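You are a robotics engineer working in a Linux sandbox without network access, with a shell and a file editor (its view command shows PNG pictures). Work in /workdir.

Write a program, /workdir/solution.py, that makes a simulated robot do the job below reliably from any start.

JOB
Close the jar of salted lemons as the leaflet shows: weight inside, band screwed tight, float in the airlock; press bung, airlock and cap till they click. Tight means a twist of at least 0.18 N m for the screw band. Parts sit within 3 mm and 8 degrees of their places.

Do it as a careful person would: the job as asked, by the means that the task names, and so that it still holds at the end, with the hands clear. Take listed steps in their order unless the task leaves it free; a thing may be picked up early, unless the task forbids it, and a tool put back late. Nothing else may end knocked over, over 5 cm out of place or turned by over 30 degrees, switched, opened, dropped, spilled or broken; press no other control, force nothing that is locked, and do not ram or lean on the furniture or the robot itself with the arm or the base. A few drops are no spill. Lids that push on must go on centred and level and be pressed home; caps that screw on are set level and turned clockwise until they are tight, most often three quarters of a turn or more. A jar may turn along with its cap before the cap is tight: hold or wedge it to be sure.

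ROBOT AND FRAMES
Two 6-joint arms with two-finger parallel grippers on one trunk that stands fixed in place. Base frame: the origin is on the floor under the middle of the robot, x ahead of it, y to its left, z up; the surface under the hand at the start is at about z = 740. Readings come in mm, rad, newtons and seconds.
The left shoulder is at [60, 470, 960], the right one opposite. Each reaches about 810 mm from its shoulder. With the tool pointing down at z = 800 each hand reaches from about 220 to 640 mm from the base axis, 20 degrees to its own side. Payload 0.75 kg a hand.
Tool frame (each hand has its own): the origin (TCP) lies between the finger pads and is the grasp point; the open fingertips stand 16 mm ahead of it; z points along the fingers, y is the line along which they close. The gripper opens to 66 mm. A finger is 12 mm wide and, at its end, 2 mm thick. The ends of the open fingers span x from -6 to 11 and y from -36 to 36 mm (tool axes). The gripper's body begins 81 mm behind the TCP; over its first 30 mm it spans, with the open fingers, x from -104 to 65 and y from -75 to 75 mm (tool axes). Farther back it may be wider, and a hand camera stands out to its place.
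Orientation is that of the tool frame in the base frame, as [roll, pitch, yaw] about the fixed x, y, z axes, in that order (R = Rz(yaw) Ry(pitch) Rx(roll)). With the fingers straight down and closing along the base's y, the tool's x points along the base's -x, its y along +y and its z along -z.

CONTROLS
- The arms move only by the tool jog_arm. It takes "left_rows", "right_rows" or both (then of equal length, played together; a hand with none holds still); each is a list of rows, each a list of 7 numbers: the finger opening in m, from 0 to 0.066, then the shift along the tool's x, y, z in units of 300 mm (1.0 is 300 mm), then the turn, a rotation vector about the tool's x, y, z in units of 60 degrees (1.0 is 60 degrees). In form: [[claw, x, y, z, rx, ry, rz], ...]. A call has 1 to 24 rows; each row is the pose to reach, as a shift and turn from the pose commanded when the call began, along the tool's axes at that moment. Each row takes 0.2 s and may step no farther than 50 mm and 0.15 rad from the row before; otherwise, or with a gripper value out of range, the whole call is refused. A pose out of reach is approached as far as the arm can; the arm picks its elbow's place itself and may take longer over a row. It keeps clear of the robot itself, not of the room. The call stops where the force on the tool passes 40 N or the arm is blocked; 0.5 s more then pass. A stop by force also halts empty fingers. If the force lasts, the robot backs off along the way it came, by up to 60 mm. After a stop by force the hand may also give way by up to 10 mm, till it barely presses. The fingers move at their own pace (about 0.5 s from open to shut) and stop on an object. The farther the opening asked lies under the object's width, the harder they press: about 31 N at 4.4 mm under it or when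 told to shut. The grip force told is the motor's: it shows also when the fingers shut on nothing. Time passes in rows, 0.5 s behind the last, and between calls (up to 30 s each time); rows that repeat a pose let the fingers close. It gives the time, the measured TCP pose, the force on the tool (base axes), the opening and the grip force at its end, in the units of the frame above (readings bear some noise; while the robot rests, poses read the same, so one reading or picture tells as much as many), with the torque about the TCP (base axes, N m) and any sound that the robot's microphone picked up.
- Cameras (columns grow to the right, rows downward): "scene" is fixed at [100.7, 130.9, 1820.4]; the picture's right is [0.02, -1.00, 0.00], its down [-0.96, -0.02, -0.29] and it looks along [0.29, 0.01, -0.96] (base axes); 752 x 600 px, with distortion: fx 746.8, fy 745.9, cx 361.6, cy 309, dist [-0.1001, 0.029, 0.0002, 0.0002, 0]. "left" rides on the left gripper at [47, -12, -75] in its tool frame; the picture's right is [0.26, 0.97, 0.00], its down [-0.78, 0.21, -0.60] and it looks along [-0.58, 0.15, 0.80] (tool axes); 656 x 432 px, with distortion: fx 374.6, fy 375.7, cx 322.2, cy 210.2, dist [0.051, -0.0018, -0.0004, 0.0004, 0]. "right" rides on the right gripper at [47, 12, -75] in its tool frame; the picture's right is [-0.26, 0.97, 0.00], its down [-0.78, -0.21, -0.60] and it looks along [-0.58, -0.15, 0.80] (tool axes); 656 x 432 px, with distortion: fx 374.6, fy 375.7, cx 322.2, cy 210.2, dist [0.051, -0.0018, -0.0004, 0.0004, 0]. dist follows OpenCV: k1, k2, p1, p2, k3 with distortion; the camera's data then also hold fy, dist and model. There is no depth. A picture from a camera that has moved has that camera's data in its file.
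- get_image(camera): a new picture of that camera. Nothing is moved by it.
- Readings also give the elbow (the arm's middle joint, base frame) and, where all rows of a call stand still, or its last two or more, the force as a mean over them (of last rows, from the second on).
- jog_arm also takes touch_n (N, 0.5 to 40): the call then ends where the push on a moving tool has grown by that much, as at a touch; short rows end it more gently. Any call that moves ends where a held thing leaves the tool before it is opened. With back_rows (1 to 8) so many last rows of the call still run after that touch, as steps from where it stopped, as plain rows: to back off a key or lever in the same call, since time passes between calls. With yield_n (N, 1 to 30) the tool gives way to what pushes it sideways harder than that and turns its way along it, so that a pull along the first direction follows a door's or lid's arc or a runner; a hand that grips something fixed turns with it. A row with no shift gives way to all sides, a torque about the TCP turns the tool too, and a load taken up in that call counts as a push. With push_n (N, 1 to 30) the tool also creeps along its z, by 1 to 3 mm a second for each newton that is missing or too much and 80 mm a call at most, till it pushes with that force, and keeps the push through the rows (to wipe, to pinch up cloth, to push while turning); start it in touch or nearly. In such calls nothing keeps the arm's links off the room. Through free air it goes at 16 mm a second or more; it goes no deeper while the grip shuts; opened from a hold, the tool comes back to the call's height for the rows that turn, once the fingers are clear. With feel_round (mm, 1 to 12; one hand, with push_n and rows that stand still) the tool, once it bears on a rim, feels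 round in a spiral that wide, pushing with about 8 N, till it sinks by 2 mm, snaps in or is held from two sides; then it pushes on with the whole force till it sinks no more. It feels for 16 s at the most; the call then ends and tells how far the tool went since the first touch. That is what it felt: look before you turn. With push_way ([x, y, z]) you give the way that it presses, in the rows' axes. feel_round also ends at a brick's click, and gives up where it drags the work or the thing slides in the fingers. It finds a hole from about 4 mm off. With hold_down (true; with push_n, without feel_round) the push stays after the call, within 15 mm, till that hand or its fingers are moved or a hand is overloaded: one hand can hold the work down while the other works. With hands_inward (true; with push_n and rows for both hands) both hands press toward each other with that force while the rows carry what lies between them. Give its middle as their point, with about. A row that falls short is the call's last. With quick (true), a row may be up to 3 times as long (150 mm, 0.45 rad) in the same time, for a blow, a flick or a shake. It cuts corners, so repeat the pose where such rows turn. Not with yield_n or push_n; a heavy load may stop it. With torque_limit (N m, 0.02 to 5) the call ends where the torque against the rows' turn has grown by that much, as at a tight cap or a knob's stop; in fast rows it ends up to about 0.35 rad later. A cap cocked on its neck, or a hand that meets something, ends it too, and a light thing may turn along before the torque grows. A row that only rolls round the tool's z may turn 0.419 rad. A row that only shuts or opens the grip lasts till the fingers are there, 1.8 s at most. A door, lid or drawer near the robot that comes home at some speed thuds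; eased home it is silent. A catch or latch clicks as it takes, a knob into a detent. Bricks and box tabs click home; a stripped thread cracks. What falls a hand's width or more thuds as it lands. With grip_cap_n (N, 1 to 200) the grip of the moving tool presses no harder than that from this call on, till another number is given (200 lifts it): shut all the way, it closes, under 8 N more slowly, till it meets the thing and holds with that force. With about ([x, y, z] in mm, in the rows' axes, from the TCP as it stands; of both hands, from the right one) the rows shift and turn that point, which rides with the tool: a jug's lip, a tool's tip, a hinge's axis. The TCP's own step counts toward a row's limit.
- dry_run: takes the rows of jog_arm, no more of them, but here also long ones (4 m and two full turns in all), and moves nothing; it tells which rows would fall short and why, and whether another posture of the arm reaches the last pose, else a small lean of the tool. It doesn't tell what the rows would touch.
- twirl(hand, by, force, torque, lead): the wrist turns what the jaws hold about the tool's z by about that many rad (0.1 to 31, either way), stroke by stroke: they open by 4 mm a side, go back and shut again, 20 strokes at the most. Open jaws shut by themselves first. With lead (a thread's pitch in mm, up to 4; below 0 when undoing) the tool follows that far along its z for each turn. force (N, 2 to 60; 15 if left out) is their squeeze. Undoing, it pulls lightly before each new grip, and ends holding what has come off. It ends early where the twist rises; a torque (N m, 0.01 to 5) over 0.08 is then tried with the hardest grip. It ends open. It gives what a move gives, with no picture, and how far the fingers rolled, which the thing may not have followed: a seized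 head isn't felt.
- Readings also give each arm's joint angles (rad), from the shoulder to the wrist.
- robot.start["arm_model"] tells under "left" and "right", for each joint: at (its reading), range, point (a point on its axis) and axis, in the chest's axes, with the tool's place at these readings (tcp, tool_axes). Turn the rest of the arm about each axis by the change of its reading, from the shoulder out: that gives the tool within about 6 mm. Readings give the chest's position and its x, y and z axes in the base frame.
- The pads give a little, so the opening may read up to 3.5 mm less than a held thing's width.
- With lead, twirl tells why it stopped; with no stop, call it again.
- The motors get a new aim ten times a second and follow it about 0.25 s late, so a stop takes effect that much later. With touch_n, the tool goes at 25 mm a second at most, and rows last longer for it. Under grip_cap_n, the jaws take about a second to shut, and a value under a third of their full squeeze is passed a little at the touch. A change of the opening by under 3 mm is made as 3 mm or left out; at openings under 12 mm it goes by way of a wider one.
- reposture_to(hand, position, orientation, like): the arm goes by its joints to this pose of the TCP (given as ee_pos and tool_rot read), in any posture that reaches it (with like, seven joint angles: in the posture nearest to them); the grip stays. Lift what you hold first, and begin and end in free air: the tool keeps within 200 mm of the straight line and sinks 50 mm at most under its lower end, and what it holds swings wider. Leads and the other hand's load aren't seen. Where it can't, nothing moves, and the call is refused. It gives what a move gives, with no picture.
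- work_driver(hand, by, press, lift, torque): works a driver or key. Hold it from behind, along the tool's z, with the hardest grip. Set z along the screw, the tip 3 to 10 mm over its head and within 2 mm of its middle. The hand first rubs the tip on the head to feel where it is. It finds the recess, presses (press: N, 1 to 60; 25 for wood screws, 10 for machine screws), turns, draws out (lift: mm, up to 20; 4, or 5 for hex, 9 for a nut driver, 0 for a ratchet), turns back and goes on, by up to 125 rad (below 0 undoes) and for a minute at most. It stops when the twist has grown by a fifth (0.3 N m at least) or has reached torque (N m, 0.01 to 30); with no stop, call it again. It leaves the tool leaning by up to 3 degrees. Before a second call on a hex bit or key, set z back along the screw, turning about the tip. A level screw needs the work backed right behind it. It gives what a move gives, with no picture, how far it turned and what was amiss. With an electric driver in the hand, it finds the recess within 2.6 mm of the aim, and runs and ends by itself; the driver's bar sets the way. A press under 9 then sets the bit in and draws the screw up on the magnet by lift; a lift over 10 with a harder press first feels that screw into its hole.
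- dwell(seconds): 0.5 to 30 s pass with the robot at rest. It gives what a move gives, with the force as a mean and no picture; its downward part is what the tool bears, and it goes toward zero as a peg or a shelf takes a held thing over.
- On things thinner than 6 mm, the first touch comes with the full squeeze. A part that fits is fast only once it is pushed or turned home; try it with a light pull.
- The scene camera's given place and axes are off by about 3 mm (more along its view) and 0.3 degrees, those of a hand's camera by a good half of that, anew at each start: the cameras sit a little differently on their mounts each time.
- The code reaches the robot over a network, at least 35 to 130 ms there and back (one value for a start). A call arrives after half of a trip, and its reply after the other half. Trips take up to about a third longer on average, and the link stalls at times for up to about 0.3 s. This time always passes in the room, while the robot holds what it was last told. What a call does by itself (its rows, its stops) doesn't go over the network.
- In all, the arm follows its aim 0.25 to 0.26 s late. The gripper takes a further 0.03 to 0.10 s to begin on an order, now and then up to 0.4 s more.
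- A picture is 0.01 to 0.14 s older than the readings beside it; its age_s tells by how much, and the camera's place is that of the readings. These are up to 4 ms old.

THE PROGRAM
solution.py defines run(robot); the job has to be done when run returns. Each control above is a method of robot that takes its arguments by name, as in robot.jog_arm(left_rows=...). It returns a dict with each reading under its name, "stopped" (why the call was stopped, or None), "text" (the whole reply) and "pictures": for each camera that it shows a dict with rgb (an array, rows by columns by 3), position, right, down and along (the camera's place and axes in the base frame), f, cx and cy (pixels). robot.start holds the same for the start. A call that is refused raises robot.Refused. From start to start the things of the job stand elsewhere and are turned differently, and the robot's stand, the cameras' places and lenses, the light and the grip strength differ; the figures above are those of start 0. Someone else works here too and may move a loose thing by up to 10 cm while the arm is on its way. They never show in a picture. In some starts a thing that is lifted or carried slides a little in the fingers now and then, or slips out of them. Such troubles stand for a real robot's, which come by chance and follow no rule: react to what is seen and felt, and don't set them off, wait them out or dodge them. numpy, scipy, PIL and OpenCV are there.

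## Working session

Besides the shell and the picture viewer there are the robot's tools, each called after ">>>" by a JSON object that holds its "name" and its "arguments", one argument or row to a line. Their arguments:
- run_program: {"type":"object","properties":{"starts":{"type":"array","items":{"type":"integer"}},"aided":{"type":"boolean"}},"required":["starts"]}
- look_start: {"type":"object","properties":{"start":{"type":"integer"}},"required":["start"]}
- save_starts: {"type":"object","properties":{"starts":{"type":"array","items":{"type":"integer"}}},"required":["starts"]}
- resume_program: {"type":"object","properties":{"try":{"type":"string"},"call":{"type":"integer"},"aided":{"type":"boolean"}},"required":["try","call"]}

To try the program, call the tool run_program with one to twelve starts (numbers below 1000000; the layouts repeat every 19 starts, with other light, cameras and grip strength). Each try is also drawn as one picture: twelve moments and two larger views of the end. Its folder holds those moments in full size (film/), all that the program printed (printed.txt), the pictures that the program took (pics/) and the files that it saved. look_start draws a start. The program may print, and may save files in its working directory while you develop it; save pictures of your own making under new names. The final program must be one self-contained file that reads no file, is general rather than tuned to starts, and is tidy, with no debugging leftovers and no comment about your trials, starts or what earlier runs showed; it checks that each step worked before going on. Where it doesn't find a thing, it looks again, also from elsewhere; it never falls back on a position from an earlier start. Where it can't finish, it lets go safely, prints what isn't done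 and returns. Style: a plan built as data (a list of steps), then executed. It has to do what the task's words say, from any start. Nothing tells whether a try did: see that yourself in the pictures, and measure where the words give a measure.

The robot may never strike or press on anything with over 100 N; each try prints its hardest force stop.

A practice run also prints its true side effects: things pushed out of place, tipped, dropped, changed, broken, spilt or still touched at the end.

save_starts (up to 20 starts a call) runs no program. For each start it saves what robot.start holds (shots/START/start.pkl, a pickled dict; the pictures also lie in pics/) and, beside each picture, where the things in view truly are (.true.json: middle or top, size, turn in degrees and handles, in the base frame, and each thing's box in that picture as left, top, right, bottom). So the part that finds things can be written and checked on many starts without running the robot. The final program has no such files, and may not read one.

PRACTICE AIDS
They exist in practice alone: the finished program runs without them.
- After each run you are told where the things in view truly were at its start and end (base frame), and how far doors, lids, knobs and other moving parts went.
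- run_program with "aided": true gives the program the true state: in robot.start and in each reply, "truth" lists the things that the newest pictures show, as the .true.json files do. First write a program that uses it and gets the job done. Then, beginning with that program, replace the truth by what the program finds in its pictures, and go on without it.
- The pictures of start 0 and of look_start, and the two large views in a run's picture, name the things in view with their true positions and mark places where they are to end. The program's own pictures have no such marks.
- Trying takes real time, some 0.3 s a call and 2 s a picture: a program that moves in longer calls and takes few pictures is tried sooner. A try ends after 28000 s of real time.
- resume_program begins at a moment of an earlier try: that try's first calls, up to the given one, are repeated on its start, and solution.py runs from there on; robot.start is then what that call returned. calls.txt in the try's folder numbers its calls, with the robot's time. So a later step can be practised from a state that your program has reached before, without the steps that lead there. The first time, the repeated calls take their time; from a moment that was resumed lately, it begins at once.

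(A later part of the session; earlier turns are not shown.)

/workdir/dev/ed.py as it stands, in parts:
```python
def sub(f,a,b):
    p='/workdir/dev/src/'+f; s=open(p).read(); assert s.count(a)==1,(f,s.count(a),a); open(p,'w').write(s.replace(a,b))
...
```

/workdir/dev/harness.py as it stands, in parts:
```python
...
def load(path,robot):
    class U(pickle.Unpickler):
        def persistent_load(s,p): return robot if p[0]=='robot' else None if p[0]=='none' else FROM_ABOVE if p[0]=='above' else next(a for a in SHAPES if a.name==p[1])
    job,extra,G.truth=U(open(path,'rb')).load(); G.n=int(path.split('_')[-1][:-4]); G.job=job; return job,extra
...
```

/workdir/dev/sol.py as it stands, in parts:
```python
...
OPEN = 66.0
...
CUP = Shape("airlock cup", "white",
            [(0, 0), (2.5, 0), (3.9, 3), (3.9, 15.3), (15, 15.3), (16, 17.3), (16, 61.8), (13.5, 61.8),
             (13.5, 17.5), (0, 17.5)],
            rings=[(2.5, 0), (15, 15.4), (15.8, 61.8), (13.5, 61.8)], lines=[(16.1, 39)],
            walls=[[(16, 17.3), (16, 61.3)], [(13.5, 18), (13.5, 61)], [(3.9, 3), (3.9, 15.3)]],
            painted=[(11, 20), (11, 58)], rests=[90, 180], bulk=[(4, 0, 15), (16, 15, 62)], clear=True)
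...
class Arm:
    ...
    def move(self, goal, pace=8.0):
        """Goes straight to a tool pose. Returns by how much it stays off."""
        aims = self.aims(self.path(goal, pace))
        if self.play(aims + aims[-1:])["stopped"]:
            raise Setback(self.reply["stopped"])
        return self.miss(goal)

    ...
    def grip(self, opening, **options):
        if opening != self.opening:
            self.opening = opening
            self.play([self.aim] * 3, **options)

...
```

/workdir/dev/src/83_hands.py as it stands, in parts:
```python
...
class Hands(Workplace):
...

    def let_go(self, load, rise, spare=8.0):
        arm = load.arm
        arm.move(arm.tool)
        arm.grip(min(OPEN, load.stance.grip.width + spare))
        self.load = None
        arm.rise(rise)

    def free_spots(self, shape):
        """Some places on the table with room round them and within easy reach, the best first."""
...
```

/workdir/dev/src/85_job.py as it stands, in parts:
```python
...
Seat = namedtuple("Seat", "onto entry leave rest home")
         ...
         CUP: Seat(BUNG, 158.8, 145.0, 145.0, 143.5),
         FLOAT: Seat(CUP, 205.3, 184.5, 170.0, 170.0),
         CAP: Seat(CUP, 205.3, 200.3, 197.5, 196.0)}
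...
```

```bash
cd /workdir && cat dev/ed.py dev/wrapper.py dev/ontop.py dev/sum.sh dev/build.py; cat dev/src/50_world.py dev/src/55_stock.py
```

```text
def sub(f,a,b):
    p='/workdir/dev/src/'+f; s=open(p).read(); assert s.count(a)==1,(f,s.count(a),a); open(p,'w').write(s.replace(a,b))
def between(f,a,b,new):
    p='/workdir/dev/src/'+f; s=open(p).read(); i=s.index(a); k=s.index(b,i); open(p,'w').write(s[:i]+new+s[k:])
import sys; sys.path.insert(0,'/workdir/dev')
from harness import traced
def run(robot): traced(robot)
"""dev: lays the float across the cup's rim once"""
from harness import *
def staged(robot):
    ins=Job.insert; st={'n':0}
    def insert(job,shape,put):
        if shape is not FLOAT or st['n']: return ins(job,shape,put)
        st['n']=1; arm=job.load.arm
        job.take_turn(arm.hand)
        job.check_jar(arm,job.holding_at(put,job.seat(shape,235)),put.q)
        opts=[]
        for h in np.arange(16)*np.pi/8:
            pose=shape.resting(*job.world.pose(CUP)[:2],np.pi/2,h); pose[2]+=205.3
            opts+=[(s.cost,s,pose) for s in job.stances_as_held(pose,40,job.stack)]
        _,s,pose=min(opts,key=lambda o:o[0])
        job.travel(arm,arm.nearest(raised(job.holding_at(s,pose),30),s.q))
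        view,_=job.inspect(arm,job.landmarks(),2.0); job.measure_load(view)
        pose[:2]=job.world.pose(CUP)[:2]+pose[3:5]*3
        arm.move(raised(job.holding_at(s,pose),6)); arm.move(raised(job.holding_at(s,pose),-1),2)
        job.let_go(job.load,40); log('!! DROP: staged z0')
        raise Setback('staged')
    Job.insert=insert
    traced(robot)
#!/bin/bash
# compact summary: sum.sh RUNPREFIX
for d in /workdir/runs/$1*; do python - $d <<'P'
import sys,re
d=sys.argv[1]; o=[]
for l in open(d+'/trace.txt'):
    m=re.search(r' put (\w+) ?\w*? (l|r)(?:eft|ight) c([\d.]+).*lean (-?\d+)',l)
    if m: o.append('\n  %s %s%s'%(m[1],m[2],m[4])); ins=1
    elif 'STEP' in l: ins=0
    elif 'lower short' in l and ins: o.append('L%d'%round(float(l.split()[-1])))
    elif ' press ' in l and 'dz' in l: (o.pop() if re.fullmatch(r'p\d+',o[-1]) else 0); o.append('p'+l.split()[2])
    elif 'heard' in l: o.append(re.search(r'heard: ([\w, ]+)',l)[1].replace(' ',''))
    elif ' twist ' in l: w=l.split(); o.append('T%s/%s'%(w[2][:3],w[6][1:])+('(%s,yaw%s)'%(w[4],w[9]) if float(w[4])>8.5 else ''))
    elif 'SEAT' in l: w=re.search(r'height (\S+) aside (\S+) tilt (\S+)',l); o.append('S%s/%s/%s'%w.groups())
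    elif 'ASTRAY' in l: w=re.search(r'height (\S+) aside (\S+) tilt (\S+)',l); o.append('ASTRAY%s/%s/%s'%w.groups())
    elif 'SET-DOWN done' in l: o.append('RELAY')
    elif 'SEEK' in l: o.append('SEEK')
    elif 'DROP' in l: o.append('DROP'+l.split()[-1])
    elif '!!' in l: o.append('!'+l.split()[0]+l.split(':')[-1].strip()[:30]+'!')
    elif 'passed its limit' in l: o.append('FORCE'+l.split()[0])
print(d.split('/')[-1],' '.join(o).replace('\n ','|'))
P
done
import glob,sys
src=''.join(open(f).read() for f in sorted(glob.glob('/workdir/dev/src/[0-9]*.py'))).rstrip()+'\n'
open('/workdir/dev/sol.py','w').write(src)
if 'final' in sys.argv: open('/workdir/solution.py','w').write(src)
# ---------------------------------------------------------------- what is known

View = namedtuple("View", "camera q picture")


class World:
    """Estimates the errors of the arms and the cameras together with the poses of the parts.

    An arm's errors: six joint offsets, the turn and shift of its base, and those of its camera.
    The earlier belief (mean, prior) and the sightings made since give the state and its covariance.
    """

    ARM_DOUBT = np.repeat([0.04, 0.005, 3.0, 0.003, 1.2], [6, 3, 3, 3, 3])
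    SCENE_DOUBT = np.repeat([0.007, 4.0], 3)

    def __init__(self, start):
        doubts = {"left": self.ARM_DOUBT, "right": self.ARM_DOUBT, "scene": self.SCENE_DOUBT,
                  **dict.fromkeys(SHAPES, np.ones(6))}
        ends = np.cumsum([len(doubt) for doubt in doubts.values()])
        self.index = dict(zip(doubts, np.split(np.arange(ends[-1]), ends[:-1])))
        self.state, self.covariance = np.zeros(ends[-1]), np.diag(np.concatenate(list(doubts.values())) ** 2)
        self.mean, self.prior, self.sightings = self.state.copy(), self.covariance.copy(), []
        self.placed, self.refuted = [], []
        self.scene, self.mounts = camera_frame(start["pictures"]["scene"]), {}
        for hand in SIDE:
            tool = chain(hand, read_joints(start, hand))[0]
            axes = tool[:3, :3].T @ camera_frame(start["pictures"][hand])[:3, :3]
            self.mounts[hand] = frame(axes, [47.15, -12.5 * SIDE[hand], -75.5])

    def remove(self, shape):
        self.placed = [other for other in self.placed if other is not shape]
        self.sightings = [sighting for sighting in self.sightings if sighting[1] is not shape]

    def refute(self, shape):
        """Notes that a part isn't as it was believed to be."""
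        self.refuted.append((shape, self.pose(shape).copy()))
        self.remove(shape)

    def place(self, shape, pose, doubt, on=None):
        """Starts a new belief about a part's pose. If it sits on another part, it moves with that."""
        self.remove(shape)
        self.placed.append(shape)
        index = self.index[shape]
        self.mean[index] = self.state[index] = pose
        for matrix in (self.prior, self.covariance):
            matrix[index] = matrix[self.index[on]] if on else 0
            matrix[:, index] = matrix[:, self.index[on]] if on else 0
            matrix[index, index] += np.square(doubt)

    def place_on_table(self, shape, pose):
        level = abs(pose[5]) > 0.99
        self.place(shape, pose, [100, 100, 0.3, 0.004, 0.004, 0.01] if level else [100, 100, 0.7, 1, 1, 0.02])

    def unsettle(self, keys, doubt, shift=0.0):
        """Allows for a change that these parts, or the errors of an arm, have in common."""
        index = np.concatenate([self.index[key] for key in keys])
        for values, matrix in ((self.mean, self.prior), (self.state, self.covariance)):
            values[index] += np.tile(shift + np.zeros(len(doubt)), len(keys))
            matrix[np.ix_(index, index)] += np.tile(np.diag(np.square(doubt)), (len(keys), len(keys)))

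    def pose(self, shape):
        return self.state[self.index[shape]]

    def parts(self, *left_out):
        return [(shape, self.pose(shape)) for shape in self.placed if shape not in left_out]

    def base(self, hand):
        errors = self.state[self.index[hand]]
        return swing(errors[6:9], shoulder(hand), errors[9:12])

    def offsets(self, hand):
        return self.state[self.index[hand][:6]]

    def tool(self, hand, q):
        """Where the tool truly is when the joints read q."""
        return self.base(hand) @ chain(hand, q + self.offsets(hand))[0]

    def postures(self, hand, tool):
        """The joint readings at which the tool truly is there."""
        return [q - self.offsets(hand) for q in postures(hand, inverse(self.base(hand)) @ tool)]

    def mount(self, hand):
        errors = self.state[self.index[hand]]
        return swing(errors[12:15], FINGERTIP, errors[15:]) @ self.mounts[hand]

    def camera(self, view):
        """A view's camera frame, and for each of its errors the turn and shift that it causes."""
        def free(axes, pivot):
            return np.block([[axes.T, np.cross(pivot, axes.T)], [0 * axes, axes.T]])

        if view.camera == "scene":
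            errors, place = self.state[self.index["scene"]], self.scene[:3, 3]
            return swing(errors[:3], place, errors[3:]) @ self.scene, free(np.eye(3), place)
        hand = view.camera
        tool, axes, points = chain(hand, view.q + self.offsets(hand))
        twists = np.vstack([np.c_[axes, np.cross(points, axes)], free(np.eye(3), shoulder(hand)),
                            free(tool[:3, :3], carry(tool, FINGERTIP))])
        return self.base(hand) @ tool @ self.mount(hand), twists

    def in_view(self, view, *left_out):
        """The parts and their poses in a view's camera frame."""
        to_camera = inverse(self.camera(view)[0])
        return [(shape, carry_pose(to_camera, pose)) for shape, pose in self.parts(*left_out)]

    def linearise(self, view, shape):
        """A part's pose in a view, its derivatives and the indices of the state that they belong to."""
        camera, twists = self.camera(view)
        pose, axes = self.pose(shape), camera[:3, :3]
        by_errors = -np.c_[(np.cross(twists[:, :3], pose[:3]) + twists[:, 3:]) @ axes,
                           np.cross(twists[:, :3], pose[3:]) @ axes].T
        return (carry_pose(inverse(camera), pose), np.c_[by_errors, np.kron(np.eye(2), axes.T)],
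                np.r_[self.index[view.camera], self.index[shape]])

    def predict(self, view, shape):
        """Where a part should show in a view, with the covariance of that."""
        pose, j, index = self.linearise(view, shape)
        return pose, j @ self.covariance[np.ix_(index, index)] @ j.T

    def add(self, view, shape, sighting):
        wobble = spread(0.15 + 0.0012 * np.linalg.norm(sighting.pose[:3]), 0.003)
        self.sightings.append((view, shape, sighting.pose,
                               np.linalg.cholesky(np.linalg.inv(sighting.covariance + wobble)).T))

    def solve(self, tolerances=(12, 6, 3, 3)):
        """Robust least squares, one round for each tolerance (in standard deviations)."""
        earlier = np.linalg.inv(self.prior)
        for tolerance in tolerances:
            information, pull = earlier.copy(), earlier @ (self.mean - self.state)
            for view, shape, seen, weights in self.sightings:
                pose, j, index = self.linearise(view, shape)
                j, miss = weights @ j, weights @ (seen - pose)
                trust = 1 / (1 + miss @ miss / tolerance ** 2)
                information[np.ix_(index, index)] += trust * j.T @ j
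                pull[index] += trust * j.T @ miss
            self.covariance = np.linalg.inv(information)
            self.state = self.state + self.covariance @ pull
            for shape in self.placed:
                self.state[self.index[shape][3:]] = unit(self.pose(shape)[3:])

    def learn(self):
        """Works the sightings into the belief for good."""
        self.solve()
        self.mean, self.prior, self.sightings = self.state.copy(), (self.covariance + self.covariance.T) / 2, []


# ---------------------------------------------------------------- finding parts

def on_the_table(shape, camera, pose):
    """The resting pose, in the base frame, that a sighting stands for."""
    middle, axis = np.split(carry_pose(camera, pose), 2)
    tilt = min(shape.rests, key=lambda rest: abs(rest - np.arccos(np.clip(axis[2], -1, 1))))
    rest, eye = shape.resting(0, 0, tilt, np.arctan2(axis[1], axis[0])), camera[:3, 3]
    rest[:3] = eye + (middle - eye) * (rest[2] - eye[2]) / min(middle[2] - eye[2], -1)
    return rest


def agree(world, shape, found, gate, least=0.04):
    """Places a part at the free spot that most of the (view, sightings) pairs bear out. True if there is one."""
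    def alike(a, b):
        return np.linalg.norm(a[:3] - b[:3]) < gate and a[3:] @ b[3:] > 0.9

    spots = [[(s, on_the_table(shape, world.camera(view)[0], s.pose)) for s in sightings if s.quality > FAINT]
             for view, sightings in found]
    best, most = None, 0.0
    for sighting, pose in (pair for pairs in spots for pair in pairs):
        if gate < 20 and any(np.linalg.norm((at - pose)[:2]) < other.radius + 0.3 * shape.radius
                             for other, at in world.parts(shape)):
            continue
        backers = []
        for (view, _), pairs in zip(found, spots):
            backers += [(view, s) for s, other in pairs if alike(other, pose)][:1]
        support = sum((s.quality - FAINT) ** 2 for _, s in backers) + 0.1 * (sighting.quality - FAINT) ** 2
        rank = support * 0.7 ** sum(part is shape and alike(at, pose) for part, at in world.refuted)
        if support > least and rank > most:
            best, most = (pose, backers), rank
    if best:
        world.place_on_table(shape, best[0])
        for view, sighting in best[1]:
            world.add(view, shape, sighting)
    return best is not None


def search(world, shape, view, tilts):
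    """A calibrated view and the sightings of a part in it."""
    return view, view.picture.search(shape, world.camera(view)[0], 0.012, tilts, world.in_view(view, shape))


def calibrate(world, views):
    """Finds the standing parts in the first pictures and calibrates the arms on them."""
    found = {shape: [(view, view.picture.search(shape, world.camera(view)[0],
                                                0.01 if view.camera == "scene" else 0.06, [0.0]))
                     for view in views] for shape in SHAPES if shape.rests[0] == 0}
    for gate in (70, 25, 12):
        for shape in found:
            world.remove(shape)
        for shape in found:
            agree(world, shape, found[shape], gate)
        world.solve([*(gate / 5 * np.array([8, 4, 2, 1, 1])), 4, 3, 3])
```

```bash
cd /workdir/dev && cp -r src old/src_v8 && python - <<'E'
from ed import *
sub('85_job.py','FLOAT: Seat(CUP, 205.3, 184.5, 170.0, 170.0)','FLOAT: Seat(CUP, 205.3, 190.0, 170.0, 170.0)')
sub('83_hands.py','''    def let_go(self, load, rise, spare=8.0):
        arm = load.arm
        arm.move(arm.tool)
        arm.grip(min(OPEN, load.stance.grip.width + spare))
''','''    def let_go(self, load, rise, spare=8.0):
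        """Opens the fingers and rises. If they open against the inside of something, they first back off from it."""
        arm = load.arm
        arm.move(arm.tool)
        arm.grip(min(OPEN, load.stance.grip.width + spare))
        if arm.width < arm.opening - 2:
            arm.grip(arm.width - 3)
''')
E
python build.py && cp wrapper.py ../solution.py && cat harness.py; grep -h "opening\|width" ../runs/073*108*/calls.txt | head -3
```

```text
"""dev only: traces a Job, saves its state for resuming, draws overlays"""
import sys, os, pickle, time, glob, traceback, builtins; sys.path.insert(0,'/workdir/dev')
import sol; from sol import *
np.set_printoptions(precision=1,suppress=True,linewidth=200)
NAMES={'jar':'lemon jar','weight':'brown weight','lid':'white jar lid','float':'orange float','band':'screw band','bung':'red bung','airlock cup':'airlock cup','cap':'green airlock cap'}
class G: n=0; truth={}; job=None; tiles=[]; tracks=[]; log=[]; f=None; brief=[]
def log(*a):
    if G.f is None: G.f=open('trace.txt','w')
    print('#%d'%G.n,*a,file=G.f,flush=True)
def both(*a): log('!!',*a); print('#%d'%G.n,*a)
class Proxy:
    def __init__(s,r): s.r=r; s.start=r.start; s.Refused=r.Refused; s.note(r.start)
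    def note(s,r):
        for t in r.get('truth') or []:
            old=G.truth.get(t['name']); G.truth[t['name']]=t
            held=G.job and G.job.load and NAMES[G.job.load.shape.name]
            if old and 'centre' in t and t['name']!=held:
                d=np.subtract(t['centre'],old['centre'])
                if np.abs(d).max()>3: log('TRUE-MOVE',t['name'],old['centre'],'->',t['centre'])
    def __getattr__(s,k):
        f=getattr(s.r,k)
        def g(**kw):
            G.n+=1
            try: r=f(**kw)
            except s.r.Refused as e: G.n-=1; log(k,'REFUSED',e); raise
            s.note(r); G.last=r
            extra=[l for l in r.get('text','').split('\n') if l and not l.startswith(('time_s','left_','right_','chest','truth','left joints','right joints','stopped in','stops so far')) and (k!='get_image' or 'heard' in l)]
            if r.get('stopped') or extra: log('EVENT',k,(r.get('stopped') or '').replace('; the commanded pose is now the measured one',''),[e[:160] for e in extra])
            return r
        return g
def wrap_(cls,name,after=None,before=None):
    f=getattr(cls,name)
    def g(*a,**k):
        if before: before(*a,**k)
        r=f(*a,**k)
        if after: after(r,*a,**k)
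        return r
    setattr(cls,name,staticmethod(g) if isinstance(cls.__dict__.get(name),staticmethod) else g)
def on_rec(r,pic,shape,exps,others=()):
    if not G.job or len(G.job.room.blocks)<2: return
    exp,cov=exps[0]
    G.tracks.append(dict(n=G.n,shape=shape.name,exp=exp,cov=cov,exps=exps,squash=shape.squash,others=[(a.name,b) for a,b in others],mount=pic.mount,opening=pic.opening,r=r and tuple(r)))
    R=pic.mount[:3,:3] if pic.mount is not None else np.eye(3)
    if r: log('  see %s q%.2f sh%.2f d'%(shape.name,r.quality,r.shown),R@(r.pose-exp)[:3],'tilt',np.degrees(R@(r.pose-exp)[3:]),'rng %d'%np.linalg.norm(r.pose[:3]))
    else: log('  see %s NONE'%shape.name)
wrap_(Picture,'recognise',on_rec)
wrap_(Arm,'move',lambda r,arm,goal,*a,**k: log('    move z%.1f off'%(carry(goal,FINGERTIP)[2]-TABLE),r,'F',np.array(arm.reply[arm.hand+'_ft_force'])))
wrap_(Arm,"lower",lambda r,arm,goal: log("    lower short %.1f"%r))
wrap_(Arm,'press',lambda r,arm,goal,f,pt: log('    press %d dz %.1f'%(f,(arm.tool-goal)[2,3]),'F',np.array(arm.reply[arm.hand+'_ft_force'])))
wrap_(Arm,'grip',lambda r,arm,w,**k: w<1 and log('  grip width %.1f'%arm.width))
wrap_(Workplace,'travel',lambda r,job,arm,q: log('  travel %s'%arm.hand,q))
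wrap_(Arm,'read',lambda r,arm,rep: G.log.append(dict(n=G.n,hand=arm.hand,aim=getattr(arm,'aim',None),q=arm.q,F=rep[arm.hand+'_ft_force'],M=rep[arm.hand+'_torque'],w=arm.width,stopped=rep.get('stopped'),held=G.job and G.job.load and G.job.load[0].name)))
def show(st): return st and '%s c%.1f w%d lean %d head %d open %d q%s'%(st.hand,st.cost,st.grip.width,round(np.degrees(st.lean)),round(np.degrees(st.heading)),st.opening,st.q)
def cmp_truth(job):
    log('  est-truth',*['%s%s'%(sh.name[-4:],p[:3]-G.truth[NAMES[sh.name]]['centre']) for sh,p in job.world.parts() if NAMES[sh.name] in G.truth])
INIT=Job.__init__
wrap_(Job,'__init__',lambda r,job,robot: setattr(G,'job',job))
wrap_(Workplace,'survey',lambda r,job: (cmp_truth(job),log('SURVEY',len(job.room.blocks),'blocks; missing',[s.name for s in SHAPES if s not in job.world.placed])))
wrap_(Workplace,'seek',lambda r,job,sh: log('FOUND',sh.name,job.world.pose(sh),G.truth.get(NAMES[sh.name],{}).get('centre')),lambda job,sh: log('SEEK',sh.name))
wrap_(Hands,'take_hold',None,lambda job,sh,st,*a,**k: log(' take',sh.name,show(st)))
wrap_(Hands,'set_down',lambda r,job,*a: log('SET-DOWN done'),lambda job,*a: log('SET-DOWN',job.load.shape.name))
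wrap_(Job,'insert',None,lambda job,sh,st: log(' put',sh.name,show(st)))
wrap_(Job,'twist',lambda r,job,arm,p: log(' twist %.2f total %.2f M %.2f fr %.2f'%(r[0],job.turned+r[0],r[1],job.friction),G.truth.get('lemon jar',{}).get('yaw'),G.truth.get('lemon jar',{}).get('centre')))
def on_seat(r,job,sh,pose,lo,hi):
    log('%s %s height %.1f aside %.1f tilt %.1f'%('SEAT' if r else 'ASTRAY',sh.name,sh.point(pose,0)[2]-TABLE,np.linalg.norm((pose-job.world.pose(JAR))[:2]),np.degrees(np.arccos(np.clip(pose[5],-1,1)))),G.truth.get(NAMES[sh.name],{}).get('centre'))
wrap_(Job,'seated',on_seat)
for act in ('place','press','screw'):
    wrap_(Job,act,lambda r,job,sh: cmp_truth(job),lambda job,sh,act=act: (save(job),log('STEP',act,sh.name)))
sol.print=both
class Pk(pickle.Pickler):
    def persistent_id(s,o):
        if isinstance(o,Shape): return ('shape',o.name)
        if isinstance(o,Proxy): return ('robot',)
        if isinstance(o,Picture): return ('none',)
        if o is FROM_ABOVE: return ('above',)
def save(job,**extra):
    Pk(open('state_%d.pkl'%G.n,'wb')).dump((job,extra,G.truth))
def load(path,robot):
    class U(pickle.Unpickler):
        def persistent_load(s,p): return robot if p[0]=='robot' else None if p[0]=='none' else FROM_ABOVE if p[0]=='above' else next(a for a in SHAPES if a.name==p[1])
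    job,extra,G.truth=U(open(path,'rb')).load(); G.n=int(path.split('_')[-1][:-4]); G.job=job; return job,extra
def finish():
    pickle.dump(G.tracks,open('tracks.pkl','wb')); pickle.dump(G.log,open('log.pkl','wb'))
def traced(robot,state=None):
    robot=Proxy(robot)
    try:
        if state:
            job,_=load(state,robot); robot.start=pickle.load(open('/workdir/shots/0/start.pkl','rb'))
            Job.survey=lambda s: None; Job.__init__=lambda s,r: None; Job.__new__=lambda c,*a: job
            fresh=object.__new__(Job); INIT(fresh,robot)
            for k,v in fresh.__dict__.items(): job.__dict__.setdefault(k,v)
            for h,a in job.arms.items():
                for k,v in fresh.arms[h].__dict__.items(): a.__dict__.setdefault(k,v)
        sol.run(robot)
    except Exception: both(traceback.format_exc()[-700:])
    finally: finish(); log('END cpu %.0f'%time.process_time())
```

>>> {"name": "run_program", "arguments": {
  "starts": [1114,1115,1116,1117,1118,1119,1120,1121,1122,1123,1124,1125],
  "aided": true
}}

```text
start 1114: the program ran to its end; ended at 542 s after 446 calls; force stops 0; side effects: none; picture: runs/076_start1114/film.png
truly, at the start (base frame, mm): lemon jar middle [429.0, 139.0, 807.0], turned 95.0 degrees; brown weight middle [289.0, 265.0, 751.0], turned -69.0 degrees; white jar lid middle [482.0, -199.0, 750.0], turned -149.0 degrees; orange float middle [335.0, 3.0, 756.0], turned -73.0 degrees; screw band middle [373.0, -197.0, 749.0], turned -29.0 degrees; red bung middle [337.0, 128.0, 750.0], turned -15.0 degrees; airlock cup middle [486.0, 390.0, 756.0], turned 79.0 degrees; green airlock cap middle [407.0, -73.0, 746.0], turned 109.0 degrees; airlock drainer middle [442.0, 342.0, 754.0], turned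 -80.0 degrees; leaflet middle [600.0, 78.0, 873.0], turned -91.0 degrees; salt mill middle [640.0, 420.0, 830.0], turned -90.0 degrees
truly, at the end (base frame, mm): lemon jar middle [429.0, 139.0, 807.0], turned 90.0 degrees; brown weight middle [428.0, 139.0, 855.0], turned -65.0 degrees; white jar lid middle [429.0, 139.0, 879.0], turned -65.0 degrees; orange float middle [428.0, 141.0, 926.0], turned -64.0 degrees; screw band middle [429.0, 139.0, 872.0], turned -85.0 degrees; red bung middle [429.0, 139.0, 890.0], turned -111.0 degrees; airlock cup middle [429.0, 139.0, 915.0], turned 39.0 degrees; green airlock cap middle [429.0, 139.0, 943.0], turned 128.0 degrees; airlock drainer middle [441.0, 342.0, 754.0], turned -79.0 degrees; green pizza box lid flap middle [230.0, -645.0, 741.0], turned to 0.0 degrees (shut 90.0, open 0.0); pot of basil middle [595.0, -450.0, 865.0], turned -70.0 degrees; green pizza box right lid wing middle [322.0, -739.0, 741.0], turned to 0.0 degrees (shut 90.0, open 0.0); green pizza box lid middle [230.0, -742.0, 741.0], turned to 0.0 degrees (shut 90.0, open 0.0); salt mill middle [640.0, 420.0, 830.0], turned -90.0 degrees
truly, parts that move: green pizza box lid flap turns from 90 (shut) to 0 (open) degrees: 0 at the start, 0 to 0 on the way, 0 at the end; green pizza box right lid wing turns from 90 (shut) to 0 (open) degrees: 0 at the start, 0 to 0 on the way, 0 at the end; green pizza box lid turns from 90 (shut) to 0 (open) degrees: 0 at the start, 0 to 0 on the way, 0 at the end; green pizza box left lid wing turns from 90 (shut) to 0 (open) degrees: 0 at the start, 0 to 0 on the way, 0 at the end

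start 1115: the program ran to its end; ended at 554 s after 431 calls; force stops 0; side effects: none; picture: runs/076_start1115/film.png
truly, at the start (base frame, mm): lemon jar middle [347.0, -138.0, 807.0], turned 97.0 degrees; brown weight middle [357.0, 158.0, 751.0], turned -62.0 degrees; white jar lid middle [452.0, -181.0, 750.0], turned -22.0 degrees; orange float middle [370.0, -40.0, 756.0], turned 70.0 degrees; screw band middle [290.0, -257.0, 749.0], turned 173.0 degrees; red bung middle [304.0, 13.0, 750.0], turned 150.0 degrees; airlock cup middle [408.0, 53.0, 756.0], turned -99.0 degrees; green airlock cap middle [473.0, -264.0, 746.0], turned 143.0 degrees; pot of basil middle [595.0, -500.0, 865.0], turned -70.0 degrees; leaflet middle [600.0, 79.0, 873.0], turned -91.0 degrees; airlock drainer middle [430.0, 280.0, 754.0], turned -90.0 degrees
truly, at the end (base frame, mm): lemon jar middle [346.0, -138.0, 807.0], turned 94.0 degrees; brown weight middle [346.0, -139.0, 855.0], turned 166.0 degrees; white jar lid middle [346.0, -138.0, 879.0], turned 25.0 degrees; orange float middle [344.0, -138.0, 926.0], turned -178.0 degrees; screw band middle [346.0, -138.0, 872.0], turned 12.0 degrees; red bung middle [346.0, -138.0, 890.0], turned 142.0 degrees; airlock cup middle [346.0, -138.0, 915.0], turned 125.0 degrees; green airlock cap middle [346.0, -138.0, 943.0], turned 173.0 degrees; airlock drainer middle [430.0, 280.0, 754.0], turned -90.0 degrees; green pizza box lid flap middle [230.0, -695.0, 741.0], turned to 0.0 degrees (shut 90.0, open 0.0); pot of basil middle [595.0, -500.0, 865.0], turned -70.0 degrees; salt mill middle [640.0, 370.0, 830.0], turned -90.0 degrees
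truly, parts that move: green pizza box lid flap turns from 90 (shut) to 0 (open) degrees: 0 at the start, 0 to 0 on the way, 0 at the end

start 1116: the program ran to its end; ended at 563 s after 443 calls; force stops 0; side effects: none; picture: runs/076_start1116/film.png
truly, at the start (base frame, mm): lemon jar middle [440.0, 91.0, 807.0], turned 85.0 degrees; brown weight middle [560.0, 385.0, 751.0], turned 68.0 degrees; white jar lid middle [387.0, -209.0, 750.0], turned -179.0 degrees; orange float middle [448.0, -139.0, 756.0], turned 133.0 degrees; screw band middle [322.0, 53.0, 749.0], turned 4.0 degrees; red bung middle [313.0, 134.0, 750.0], turned 173.0 degrees; airlock cup middle [440.0, 262.0, 756.0], turned -100.0 degrees; green airlock cap middle [323.0, -32.0, 746.0], turned 53.0 degrees; leaflet middle [620.0, 122.0, 873.0], turned -90.0 degrees; airlock drainer middle [422.0, 348.0, 754.0], turned -100.0 degrees
truly, at the end (base frame, mm): lemon jar middle [438.0, 91.0, 807.0], turned 75.0 degrees; white jar lid middle [438.0, 91.0, 879.0], turned -78.0 degrees; orange float middle [436.0, 90.0, 926.0], turned 123.0 degrees; screw band middle [438.0, 91.0, 872.0], turned 156.0 degrees; red bung middle [438.0, 91.0, 890.0], turned 176.0 degrees; airlock cup middle [438.0, 91.0, 915.0], turned -137.0 degrees; green airlock cap middle [438.0, 91.0, 943.0], turned 74.0 degrees; airlock drainer middle [422.0, 351.0, 754.0], turned -99.0 degrees; green pizza box lid flap middle [230.0, -645.0, 741.0], turned to 0.0 degrees (shut 90.0, open 0.0); pot of basil middle [595.0, -450.0, 865.0], turned -70.0 degrees; green pizza box lid middle [230.0, -742.0, 741.0], turned to 0.0 degrees (shut 90.0, open 0.0); green pizza box right lid wing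 middle [322.0, -739.0, 741.0], turned to 0.0 degrees (shut 90.0, open 0.0); salt mill middle [640.0, 420.0, 830.0], turned -90.0 degrees; green pizza box left lid wing middle [138.0, -739.0, 741.0], turned to 0.0 degrees (shut 90.0, open 0.0)
truly, parts that move: green pizza box lid flap turns from 90 (shut) to 0 (open) degrees: 0 at the start, 0 to 0 on the way, 0 at the end; green pizza box right lid wing turns from 90 (shut) to 0 (open) degrees: 0 at the start, 0 to 0 on the way, 0 at the end; green pizza box lid turns from 90 (shut) to 0 (open) degrees: 0 at the start, 0 to 0 on the way, 0 at the end; green pizza box left lid wing turns from 90 (shut) to 0 (open) degrees: 0 at the start, 0 to 0 on the way, 0 at the end

start 1117: the program ran to its end; ended at 564 s after 454 calls; force stops 0; side effects: none; picture: runs/076_start1117/film.png
truly, at the start (base frame, mm): lemon jar middle [299.0, -50.0, 807.0], turned -23.0 degrees; brown weight middle [259.0, 83.0, 751.0], turned 142.0 degrees; white jar lid middle [267.0, -190.0, 750.0], turned 10.0 degrees; orange float middle [418.0, 10.0, 756.0], turned 153.0 degrees; screw band middle [302.0, -353.0, 749.0], turned -161.0 degrees; red bung middle [344.0, 234.0, 750.0], turned 7.0 degrees; airlock cup middle [371.0, 159.0, 756.0], turned 151.0 degrees; green airlock cap middle [257.0, -275.0, 746.0], turned -1.0 degrees; airlock drainer middle [430.0, 187.0, 754.0], turned -91.0 degrees; leaflet middle [599.0, -54.0, 873.0], turned -85.0 degrees; salt mill middle [640.0, 270.0, 830.0], turned -90.0 degrees
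truly, at the end (base frame, mm): lemon jar middle [300.0, -50.0, 807.0], turned -23.0 degrees; brown weight middle [299.0, -50.0, 855.0], turned -67.0 degrees; white jar lid middle [300.0, -50.0, 879.0], turned 29.0 degrees; orange float middle [300.0, -50.0, 926.0], turned 143.0 degrees; screw band middle [300.0, -50.0, 872.0], turned 39.0 degrees; red bung middle [300.0, -50.0, 890.0], turned 16.0 degrees; airlock cup middle [300.0, -50.0, 915.0], turned 34.0 degrees; green airlock cap middle [300.0, -50.0, 943.0], turned 19.0 degrees; airlock drainer middle [430.0, 187.0, 754.0], turned -91.0 degrees; pot of basil middle [595.0, -600.0, 865.0], turned -70.0 degrees

start 1118: the program ran to its end; ended at 575 s after 457 calls; force stops 0; side effects: none; picture: runs/076_start1118/film.png
truly, at the start (base frame, mm): lemon jar middle [410.0, 60.0, 807.0], turned -90.0 degrees; brown weight middle [285.0, 270.0, 751.0], turned 34.0 degrees; white jar lid middle [393.0, -54.0, 750.0], turned 171.0 degrees; orange float middle [330.0, 69.0, 756.0], turned -176.0 degrees; screw band middle [383.0, -136.0, 749.0], turned 176.0 degrees; red bung middle [473.0, 142.0, 750.0], turned -12.0 degrees; airlock cup middle [388.0, 189.0, 756.0], turned -9.0 degrees; green airlock cap middle [342.0, -254.0, 746.0], turned 48.0 degrees; airlock drainer middle [430.0, 280.0, 754.0], turned -90.0 degrees; leaflet middle [610.0, -5.0, 873.0], turned -90.0 degrees
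truly, at the end (base frame, mm): lemon jar middle [410.0, 61.0, 807.0], turned -95.0 degrees; brown weight middle [410.0, 60.0, 855.0], turned 119.0 degrees; white jar lid middle [410.0, 61.0, 879.0], turned 85.0 degrees; orange float middle [409.0, 62.0, 926.0], turned 123.0 degrees; screw band middle [410.0, 61.0, 872.0], turned 81.0 degrees; red bung middle [410.0, 61.0, 890.0], turned 22.0 degrees; airlock cup middle [410.0, 61.0, 915.0], turned -156.0 degrees; green airlock cap middle [410.0, 61.0, 943.0], turned 161.0 degrees; airlock drainer middle [430.0, 280.0, 754.0], turned -90.0 degrees; green pizza box lid flap middle [230.0, -695.0, 741.0], turned to 0.0 degrees (shut 90.0, open 0.0); pot of basil middle [595.0, -500.0, 865.0], turned -70.0 degrees; salt mill middle [640.0, 370.0, 830.0], turned -90.0 degrees
truly, parts that move: green pizza box lid flap turns from 90 (shut) to 0 (open) degrees: 0 at the start, 0 to 0 on the way, 0 at the end

start 1119: the program ran to its end; ended at 656 s after 517 calls; force stops 0; side effects: none; picture: runs/076_start1119/film.png
truly, at the start (base frame, mm): lemon jar middle [512.0, 62.0, 807.0], turned -80.0 degrees; brown weight middle [394.0, -59.0, 751.0], turned -107.0 degrees; white jar lid middle [371.0, -193.0, 750.0], turned 98.0 degrees; orange float middle [467.0, 173.0, 756.0], turned 134.0 degrees; screw band middle [394.0, 86.0, 749.0], turned 80.0 degrees; red bung middle [415.0, 254.0, 750.0], turned 134.0 degrees; airlock cup middle [346.0, 173.0, 756.0], turned -174.0 degrees; green airlock cap middle [472.0, -165.0, 746.0], turned -56.0 degrees; airlock drainer middle [530.0, 280.0, 754.0], turned -90.0 degrees; leaflet middle [684.0, 50.0, 873.0], turned -91.0 degrees
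truly, at the end (base frame, mm): lemon jar middle [507.0, 65.0, 807.0], turned -90.0 degrees; white jar lid middle [507.0, 65.0, 879.0], turned -17.0 degrees; orange float middle [508.0, 65.0, 926.0], turned 110.0 degrees; screw band middle [507.0, 65.0, 872.0], turned 131.0 degrees; red bung middle [507.0, 65.0, 890.0], turned 82.0 degrees; airlock cup middle [507.0, 65.0, 915.0], turned -141.0 degrees; green airlock cap middle [507.0, 65.0, 943.0], turned -16.0 degrees; green pizza box lid flap middle [330.0, -695.0, 741.0], turned to 0.0 degrees (shut 90.0, open 0.0); airlock drainer middle [530.0, 280.0, 754.0], turned -90.0 degrees
truly, parts that move: green pizza box lid flap turns from 90 (shut) to 0 (open) degrees: 0 at the start, 0 to 0 on the way, 0 at the end

start 1120: the program ran to its end; ended at 641 s after 539 calls; force stops 0; side effects: none; picture: runs/076_start1120/film.png
truly, at the start (base frame, mm): lemon jar middle [460.0, -46.0, 807.0], turned 83.0 degrees; brown weight middle [602.0, 253.0, 751.0], turned -51.0 degrees; white jar lid middle [390.0, -185.0, 750.0], turned -15.0 degrees; orange float middle [558.0, -301.0, 756.0], turned 119.0 degrees; screw band middle [321.0, -35.0, 749.0], turned 165.0 degrees; red bung middle [432.0, 116.0, 750.0], turned 98.0 degrees; airlock cup middle [336.0, 187.0, 756.0], turned -65.0 degrees; green airlock cap middle [460.0, -279.0, 746.0], turned -5.0 degrees; airlock drainer middle [480.0, 180.0, 754.0], turned -90.0 degrees; leaflet middle [634.0, -11.0, 873.0], turned -90.0 degrees
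truly, at the end (base frame, mm): lemon jar middle [459.0, -54.0, 807.0], turned 66.0 degrees; white jar lid middle [458.0, -54.0, 879.0], turned 134.0 degrees; orange float middle [457.0, -56.0, 926.0], turned 138.0 degrees; screw band middle [459.0, -54.0, 872.0], turned 72.0 degrees; red bung middle [458.0, -54.0, 890.0], turned 37.0 degrees; airlock cup middle [458.0, -54.0, 915.0], turned 127.0 degrees; green airlock cap middle [458.0, -54.0, 943.0], turned -4.0 degrees; airlock drainer middle [480.0, 180.0, 754.0], turned -90.0 degrees

start 1121: the program ran to its end; ended at 870 s after 748 calls; force stops 2, the hardest at 41 N; side effects: fj bung on the floor; picture: runs/076_start1121/film.png
truly, at the start (base frame, mm): lemon jar middle [362.0, 116.0, 807.0], turned 114.0 degrees; brown weight middle [334.0, 221.0, 751.0], turned -61.0 degrees; white jar lid middle [593.0, -178.0, 750.0], turned -172.0 degrees; orange float middle [489.0, -132.0, 756.0], turned -92.0 degrees; screw band middle [405.0, -97.0, 749.0], turned -29.0 degrees; red bung middle [519.0, 441.0, 750.0], turned -35.0 degrees; airlock cup middle [471.0, 446.0, 756.0], turned 145.0 degrees; green airlock cap middle [318.0, -52.0, 746.0], turned -94.0 degrees; airlock drainer middle [480.0, 330.0, 754.0], turned -90.0 degrees; leaflet middle [633.0, 134.0, 873.0], turned -91.0 degrees; salt mill middle [690.0, 420.0, 830.0], turned -90.0 degrees
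truly, at the end (base frame, mm): lemon jar middle [343.0, 149.0, 807.0], turned 45.0 degrees; brown weight middle [344.0, 150.0, 855.0], turned 121.0 degrees; white jar lid middle [343.0, 148.0, 879.0], turned 172.0 degrees; orange float middle [489.0, -132.0, 756.0], turned -92.0 degrees; screw band middle [343.0, 149.0, 872.0], turned -175.0 degrees; airlock cup middle [471.0, 446.0, 756.0], turned 145.0 degrees; green airlock cap middle [318.0, -52.0, 746.0], turned -94.0 degrees; green pizza box lid flap middle [280.0, -645.0, 741.0], turned to 0.0 degrees (shut 90.0, open 0.0); airlock drainer middle [480.0, 330.0, 754.0], turned -90.0 degrees; green pizza box lid middle [280.0, -742.0, 741.0], turned to 0.0 degrees (shut 90.0, open 0.0); green pizza box right lid wing middle [372.0, -739.0, 741.0], turned to 0.0 degrees (shut 90.0, open 0.0)
truly, parts that move: green pizza box lid flap turns from 90 (shut) to 0 (open) degrees: 0 at the start, 0 to 0 on the way, 0 at the end; green pizza box lid turns from 90 (shut) to 0 (open) degrees: 0 at the start, 0 to 0 on the way, 0 at the end; green pizza box right lid wing turns from 90 (shut) to 0 (open) degrees: 0 at the start, 0 to 0 on the way, 0 at the end
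#371 place the airlock cup: the airlock cup sits askew
#388 place the airlock cup: stopped (left hand): the force on the tool passed its limit at 40 N (the readings are from after the stop); the commanded pose is now the measured one
#402 press the bung: the jar isn't where it was
#440 press the bung: the bung isn't on the jar
#468 place the bung: the bung isn't on the jar
#495 place the bung: the bung isn't on the jar
#523 place the bung: the bung isn't on the jar
#550 place the bung: the bung isn't on the jar
#578 place the bung: the bung isn't on the jar
#606 place the bung: the bung isn't on the jar
#634 place the bung: the bung isn't on the jar
#662 place the bung: the bung isn't on the jar
#690 place the bung: the bung isn't on the jar
#718 place the bung: the bung isn't on the jar
#745 place the bung: the bung isn't on the jar
#745 Giving up: Setback("the bung isn't on the jar")
#747 Not done: place the bung
#747 Not done: press the bung
#747 Not done: place the airlock cup
#747 Not done: press the airlock cup
#747 Not done: place the float
#747 Not done: place the cap
#747 Not done: press the cap

start 1122: the program ran to its end; ended at 798 s after 609 calls; force stops 0; side effects: none; picture: runs/076_start1122/film.png
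truly, at the start (base frame, mm): lemon jar middle [552.0, 23.0, 807.0], turned -30.0 degrees; brown weight middle [491.0, 318.0, 751.0], turned -96.0 degrees; white jar lid middle [399.0, -183.0, 750.0], turned -96.0 degrees; orange float middle [489.0, -74.0, 756.0], turned -160.0 degrees; screw band middle [589.0, -180.0, 749.0], turned -173.0 degrees; red bung middle [431.0, 157.0, 750.0], turned -156.0 degrees; airlock cup middle [507.0, 175.0, 756.0], turned -124.0 degrees; green airlock cap middle [656.0, -305.0, 746.0], turned -111.0 degrees; airlock drainer middle [551.0, 208.0, 754.0], turned -86.0 degrees
truly, at the end (base frame, mm): lemon jar middle [550.0, 24.0, 807.0], turned -36.0 degrees; white jar lid middle [550.0, 25.0, 879.0], turned 178.0 degrees; orange float middle [548.0, 26.0, 926.0], turned -171.0 degrees; screw band middle [550.0, 24.0, 872.0], turned -23.0 degrees; airlock cup middle [550.0, 25.0, 915.0], turned 138.0 degrees; green airlock cap middle [550.0, 25.0, 943.0], turned -51.0 degrees; green pizza box lid flap middle [380.0, -745.0, 741.0], turned to 0.0 degrees (shut 90.0, open 0.0)
truly, parts that move: green pizza box lid flap turns from 90 (shut) to 0 (open) degrees: 0 at the start, 0 to 0 on the way, 0 at the end

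start 1123: the program ran to its end; ended at 630 s after 501 calls; force stops 0; side effects: none; picture: runs/076_start1123/film.png
truly, at the start (base frame, mm): lemon jar middle [421.0, 216.0, 807.0], turned -27.0 degrees; brown weight middle [457.0, -101.0, 751.0], turned -26.0 degrees; white jar lid middle [473.0, 4.0, 750.0], turned 45.0 degrees; orange float middle [520.0, -64.0, 756.0], turned 57.0 degrees; screw band middle [385.0, -306.0, 749.0], turned 113.0 degrees; red bung middle [509.0, 330.0, 750.0], turned -126.0 degrees; airlock cup middle [501.0, 89.0, 756.0], turned -96.0 degrees; green airlock cap middle [519.0, -287.0, 746.0], turned -125.0 degrees; airlock drainer middle [530.0, 230.0, 754.0], turned -90.0 degrees; leaflet middle [678.0, -7.0, 873.0], turned -90.0 degrees
truly, at the end (base frame, mm): lemon jar middle [422.0, 216.0, 807.0], turned -28.0 degrees; brown weight middle [420.0, 214.0, 855.0], turned -105.0 degrees; white jar lid middle [421.0, 216.0, 879.0], turned -176.0 degrees; orange float middle [420.0, 217.0, 926.0], turned 47.0 degrees; screw band middle [422.0, 216.0, 872.0], turned -116.0 degrees; red bung middle [421.0, 216.0, 890.0], turned -112.0 degrees; airlock cup middle [421.0, 216.0, 915.0], turned 60.0 degrees; green airlock cap middle [421.0, 216.0, 943.0], turned -74.0 degrees; green pizza box lid flap middle [330.0, -745.0, 741.0], turned to 0.0 degrees (shut 90.0, open 0.0); airlock drainer middle [530.0, 230.0, 754.0], turned -90.0 degrees
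truly, parts that move: green pizza box lid flap turns from 90 (shut) to 0 (open) degrees: 0 at the start, 0 to 0 on the way, 0 at the end

start 1124: the program ran to its end; ended at 591 s after 468 calls; force stops 0; side effects: none; picture: runs/076_start1124/film.png
truly, at the start (base frame, mm): lemon jar middle [368.0, 1.0, 807.0], turned 124.0 degrees; brown weight middle [421.0, 395.0, 751.0], turned 25.0 degrees; white jar lid middle [484.0, 59.0, 750.0], turned 43.0 degrees; orange float middle [344.0, 103.0, 756.0], turned -117.0 degrees; screw band middle [600.0, -219.0, 749.0], turned 96.0 degrees; red bung middle [351.0, 321.0, 750.0], turned -52.0 degrees; airlock cup middle [334.0, 207.0, 756.0], turned 1.0 degrees; green airlock cap middle [297.0, -128.0, 746.0], turned 76.0 degrees; airlock drainer middle [480.0, 280.0, 754.0], turned -90.0 degrees
truly, at the end (base frame, mm): lemon jar middle [366.0, 2.0, 807.0], turned 121.0 degrees; white jar lid middle [366.0, 3.0, 879.0], turned 119.0 degrees; orange float middle [364.0, 3.0, 926.0], turned -141.0 degrees; screw band middle [366.0, 2.0, 872.0], turned -25.0 degrees; red bung middle [366.0, 3.0, 890.0], turned -61.0 degrees; airlock cup middle [366.0, 3.0, 915.0], turned 169.0 degrees; green airlock cap middle [366.0, 3.0, 943.0], turned 96.0 degrees; airlock drainer middle [480.0, 280.0, 754.0], turned -90.0 degrees; green pizza box lid flap middle [280.0, -695.0, 741.0], turned to 0.0 degrees (shut 90.0, open 0.0)
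truly, parts that move: green pizza box lid flap turns from 90 (shut) to 0 (open) degrees: 0 at the start, 0 to 0 on the way, 0 at the end
#98 place the band: the band isn't where it was

start 1125: the program ran to its end; ended at 617 s after 487 calls; force stops 0; side effects: none; picture: runs/076_start1125/film.png
truly, at the start (base frame, mm): lemon jar middle [379.0, 125.0, 807.0], turned -29.0 degrees; brown weight middle [480.0, -85.0, 751.0], turned -140.0 degrees; white jar lid middle [357.0, -140.0, 750.0], turned -114.0 degrees; orange float middle [497.0, 123.0, 756.0], turned -6.0 degrees; screw band middle [457.0, -208.0, 749.0], turned 135.0 degrees; red bung middle [531.0, 337.0, 750.0], turned -45.0 degrees; airlock cup middle [495.0, 412.0, 756.0], turned -150.0 degrees; green airlock cap middle [562.0, -242.0, 746.0], turned -157.0 degrees; airlock drainer middle [480.0, 280.0, 754.0], turned -90.0 degrees; leaflet middle [661.0, 60.0, 873.0], turned -90.0 degrees; salt mill middle [690.0, 370.0, 830.0], turned -90.0 degrees
truly, at the end (base frame, mm): lemon jar middle [378.0, 124.0, 807.0], turned -29.0 degrees; white jar lid middle [379.0, 125.0, 879.0], turned 14.0 degrees; orange float middle [379.0, 126.0, 926.0], turned -6.0 degrees; screw band middle [378.0, 124.0, 872.0], turned 37.0 degrees; red bung middle [379.0, 125.0, 890.0], turned -87.0 degrees; airlock cup middle [379.0, 125.0, 915.0], turned 37.0 degrees; green airlock cap middle [379.0, 125.0, 943.0], turned -68.0 degrees; airlock drainer middle [480.0, 280.0, 754.0], turned -90.0 degrees; green pizza box lid flap middle [280.0, -695.0, 741.0], turned to 0.0 degrees (shut 90.0, open 0.0)
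truly, parts that move: green pizza box lid flap turns from 90 (shut) to 0 (open) degrees: 0 at the start, 0 to 0 on the way, 0 at the end
```

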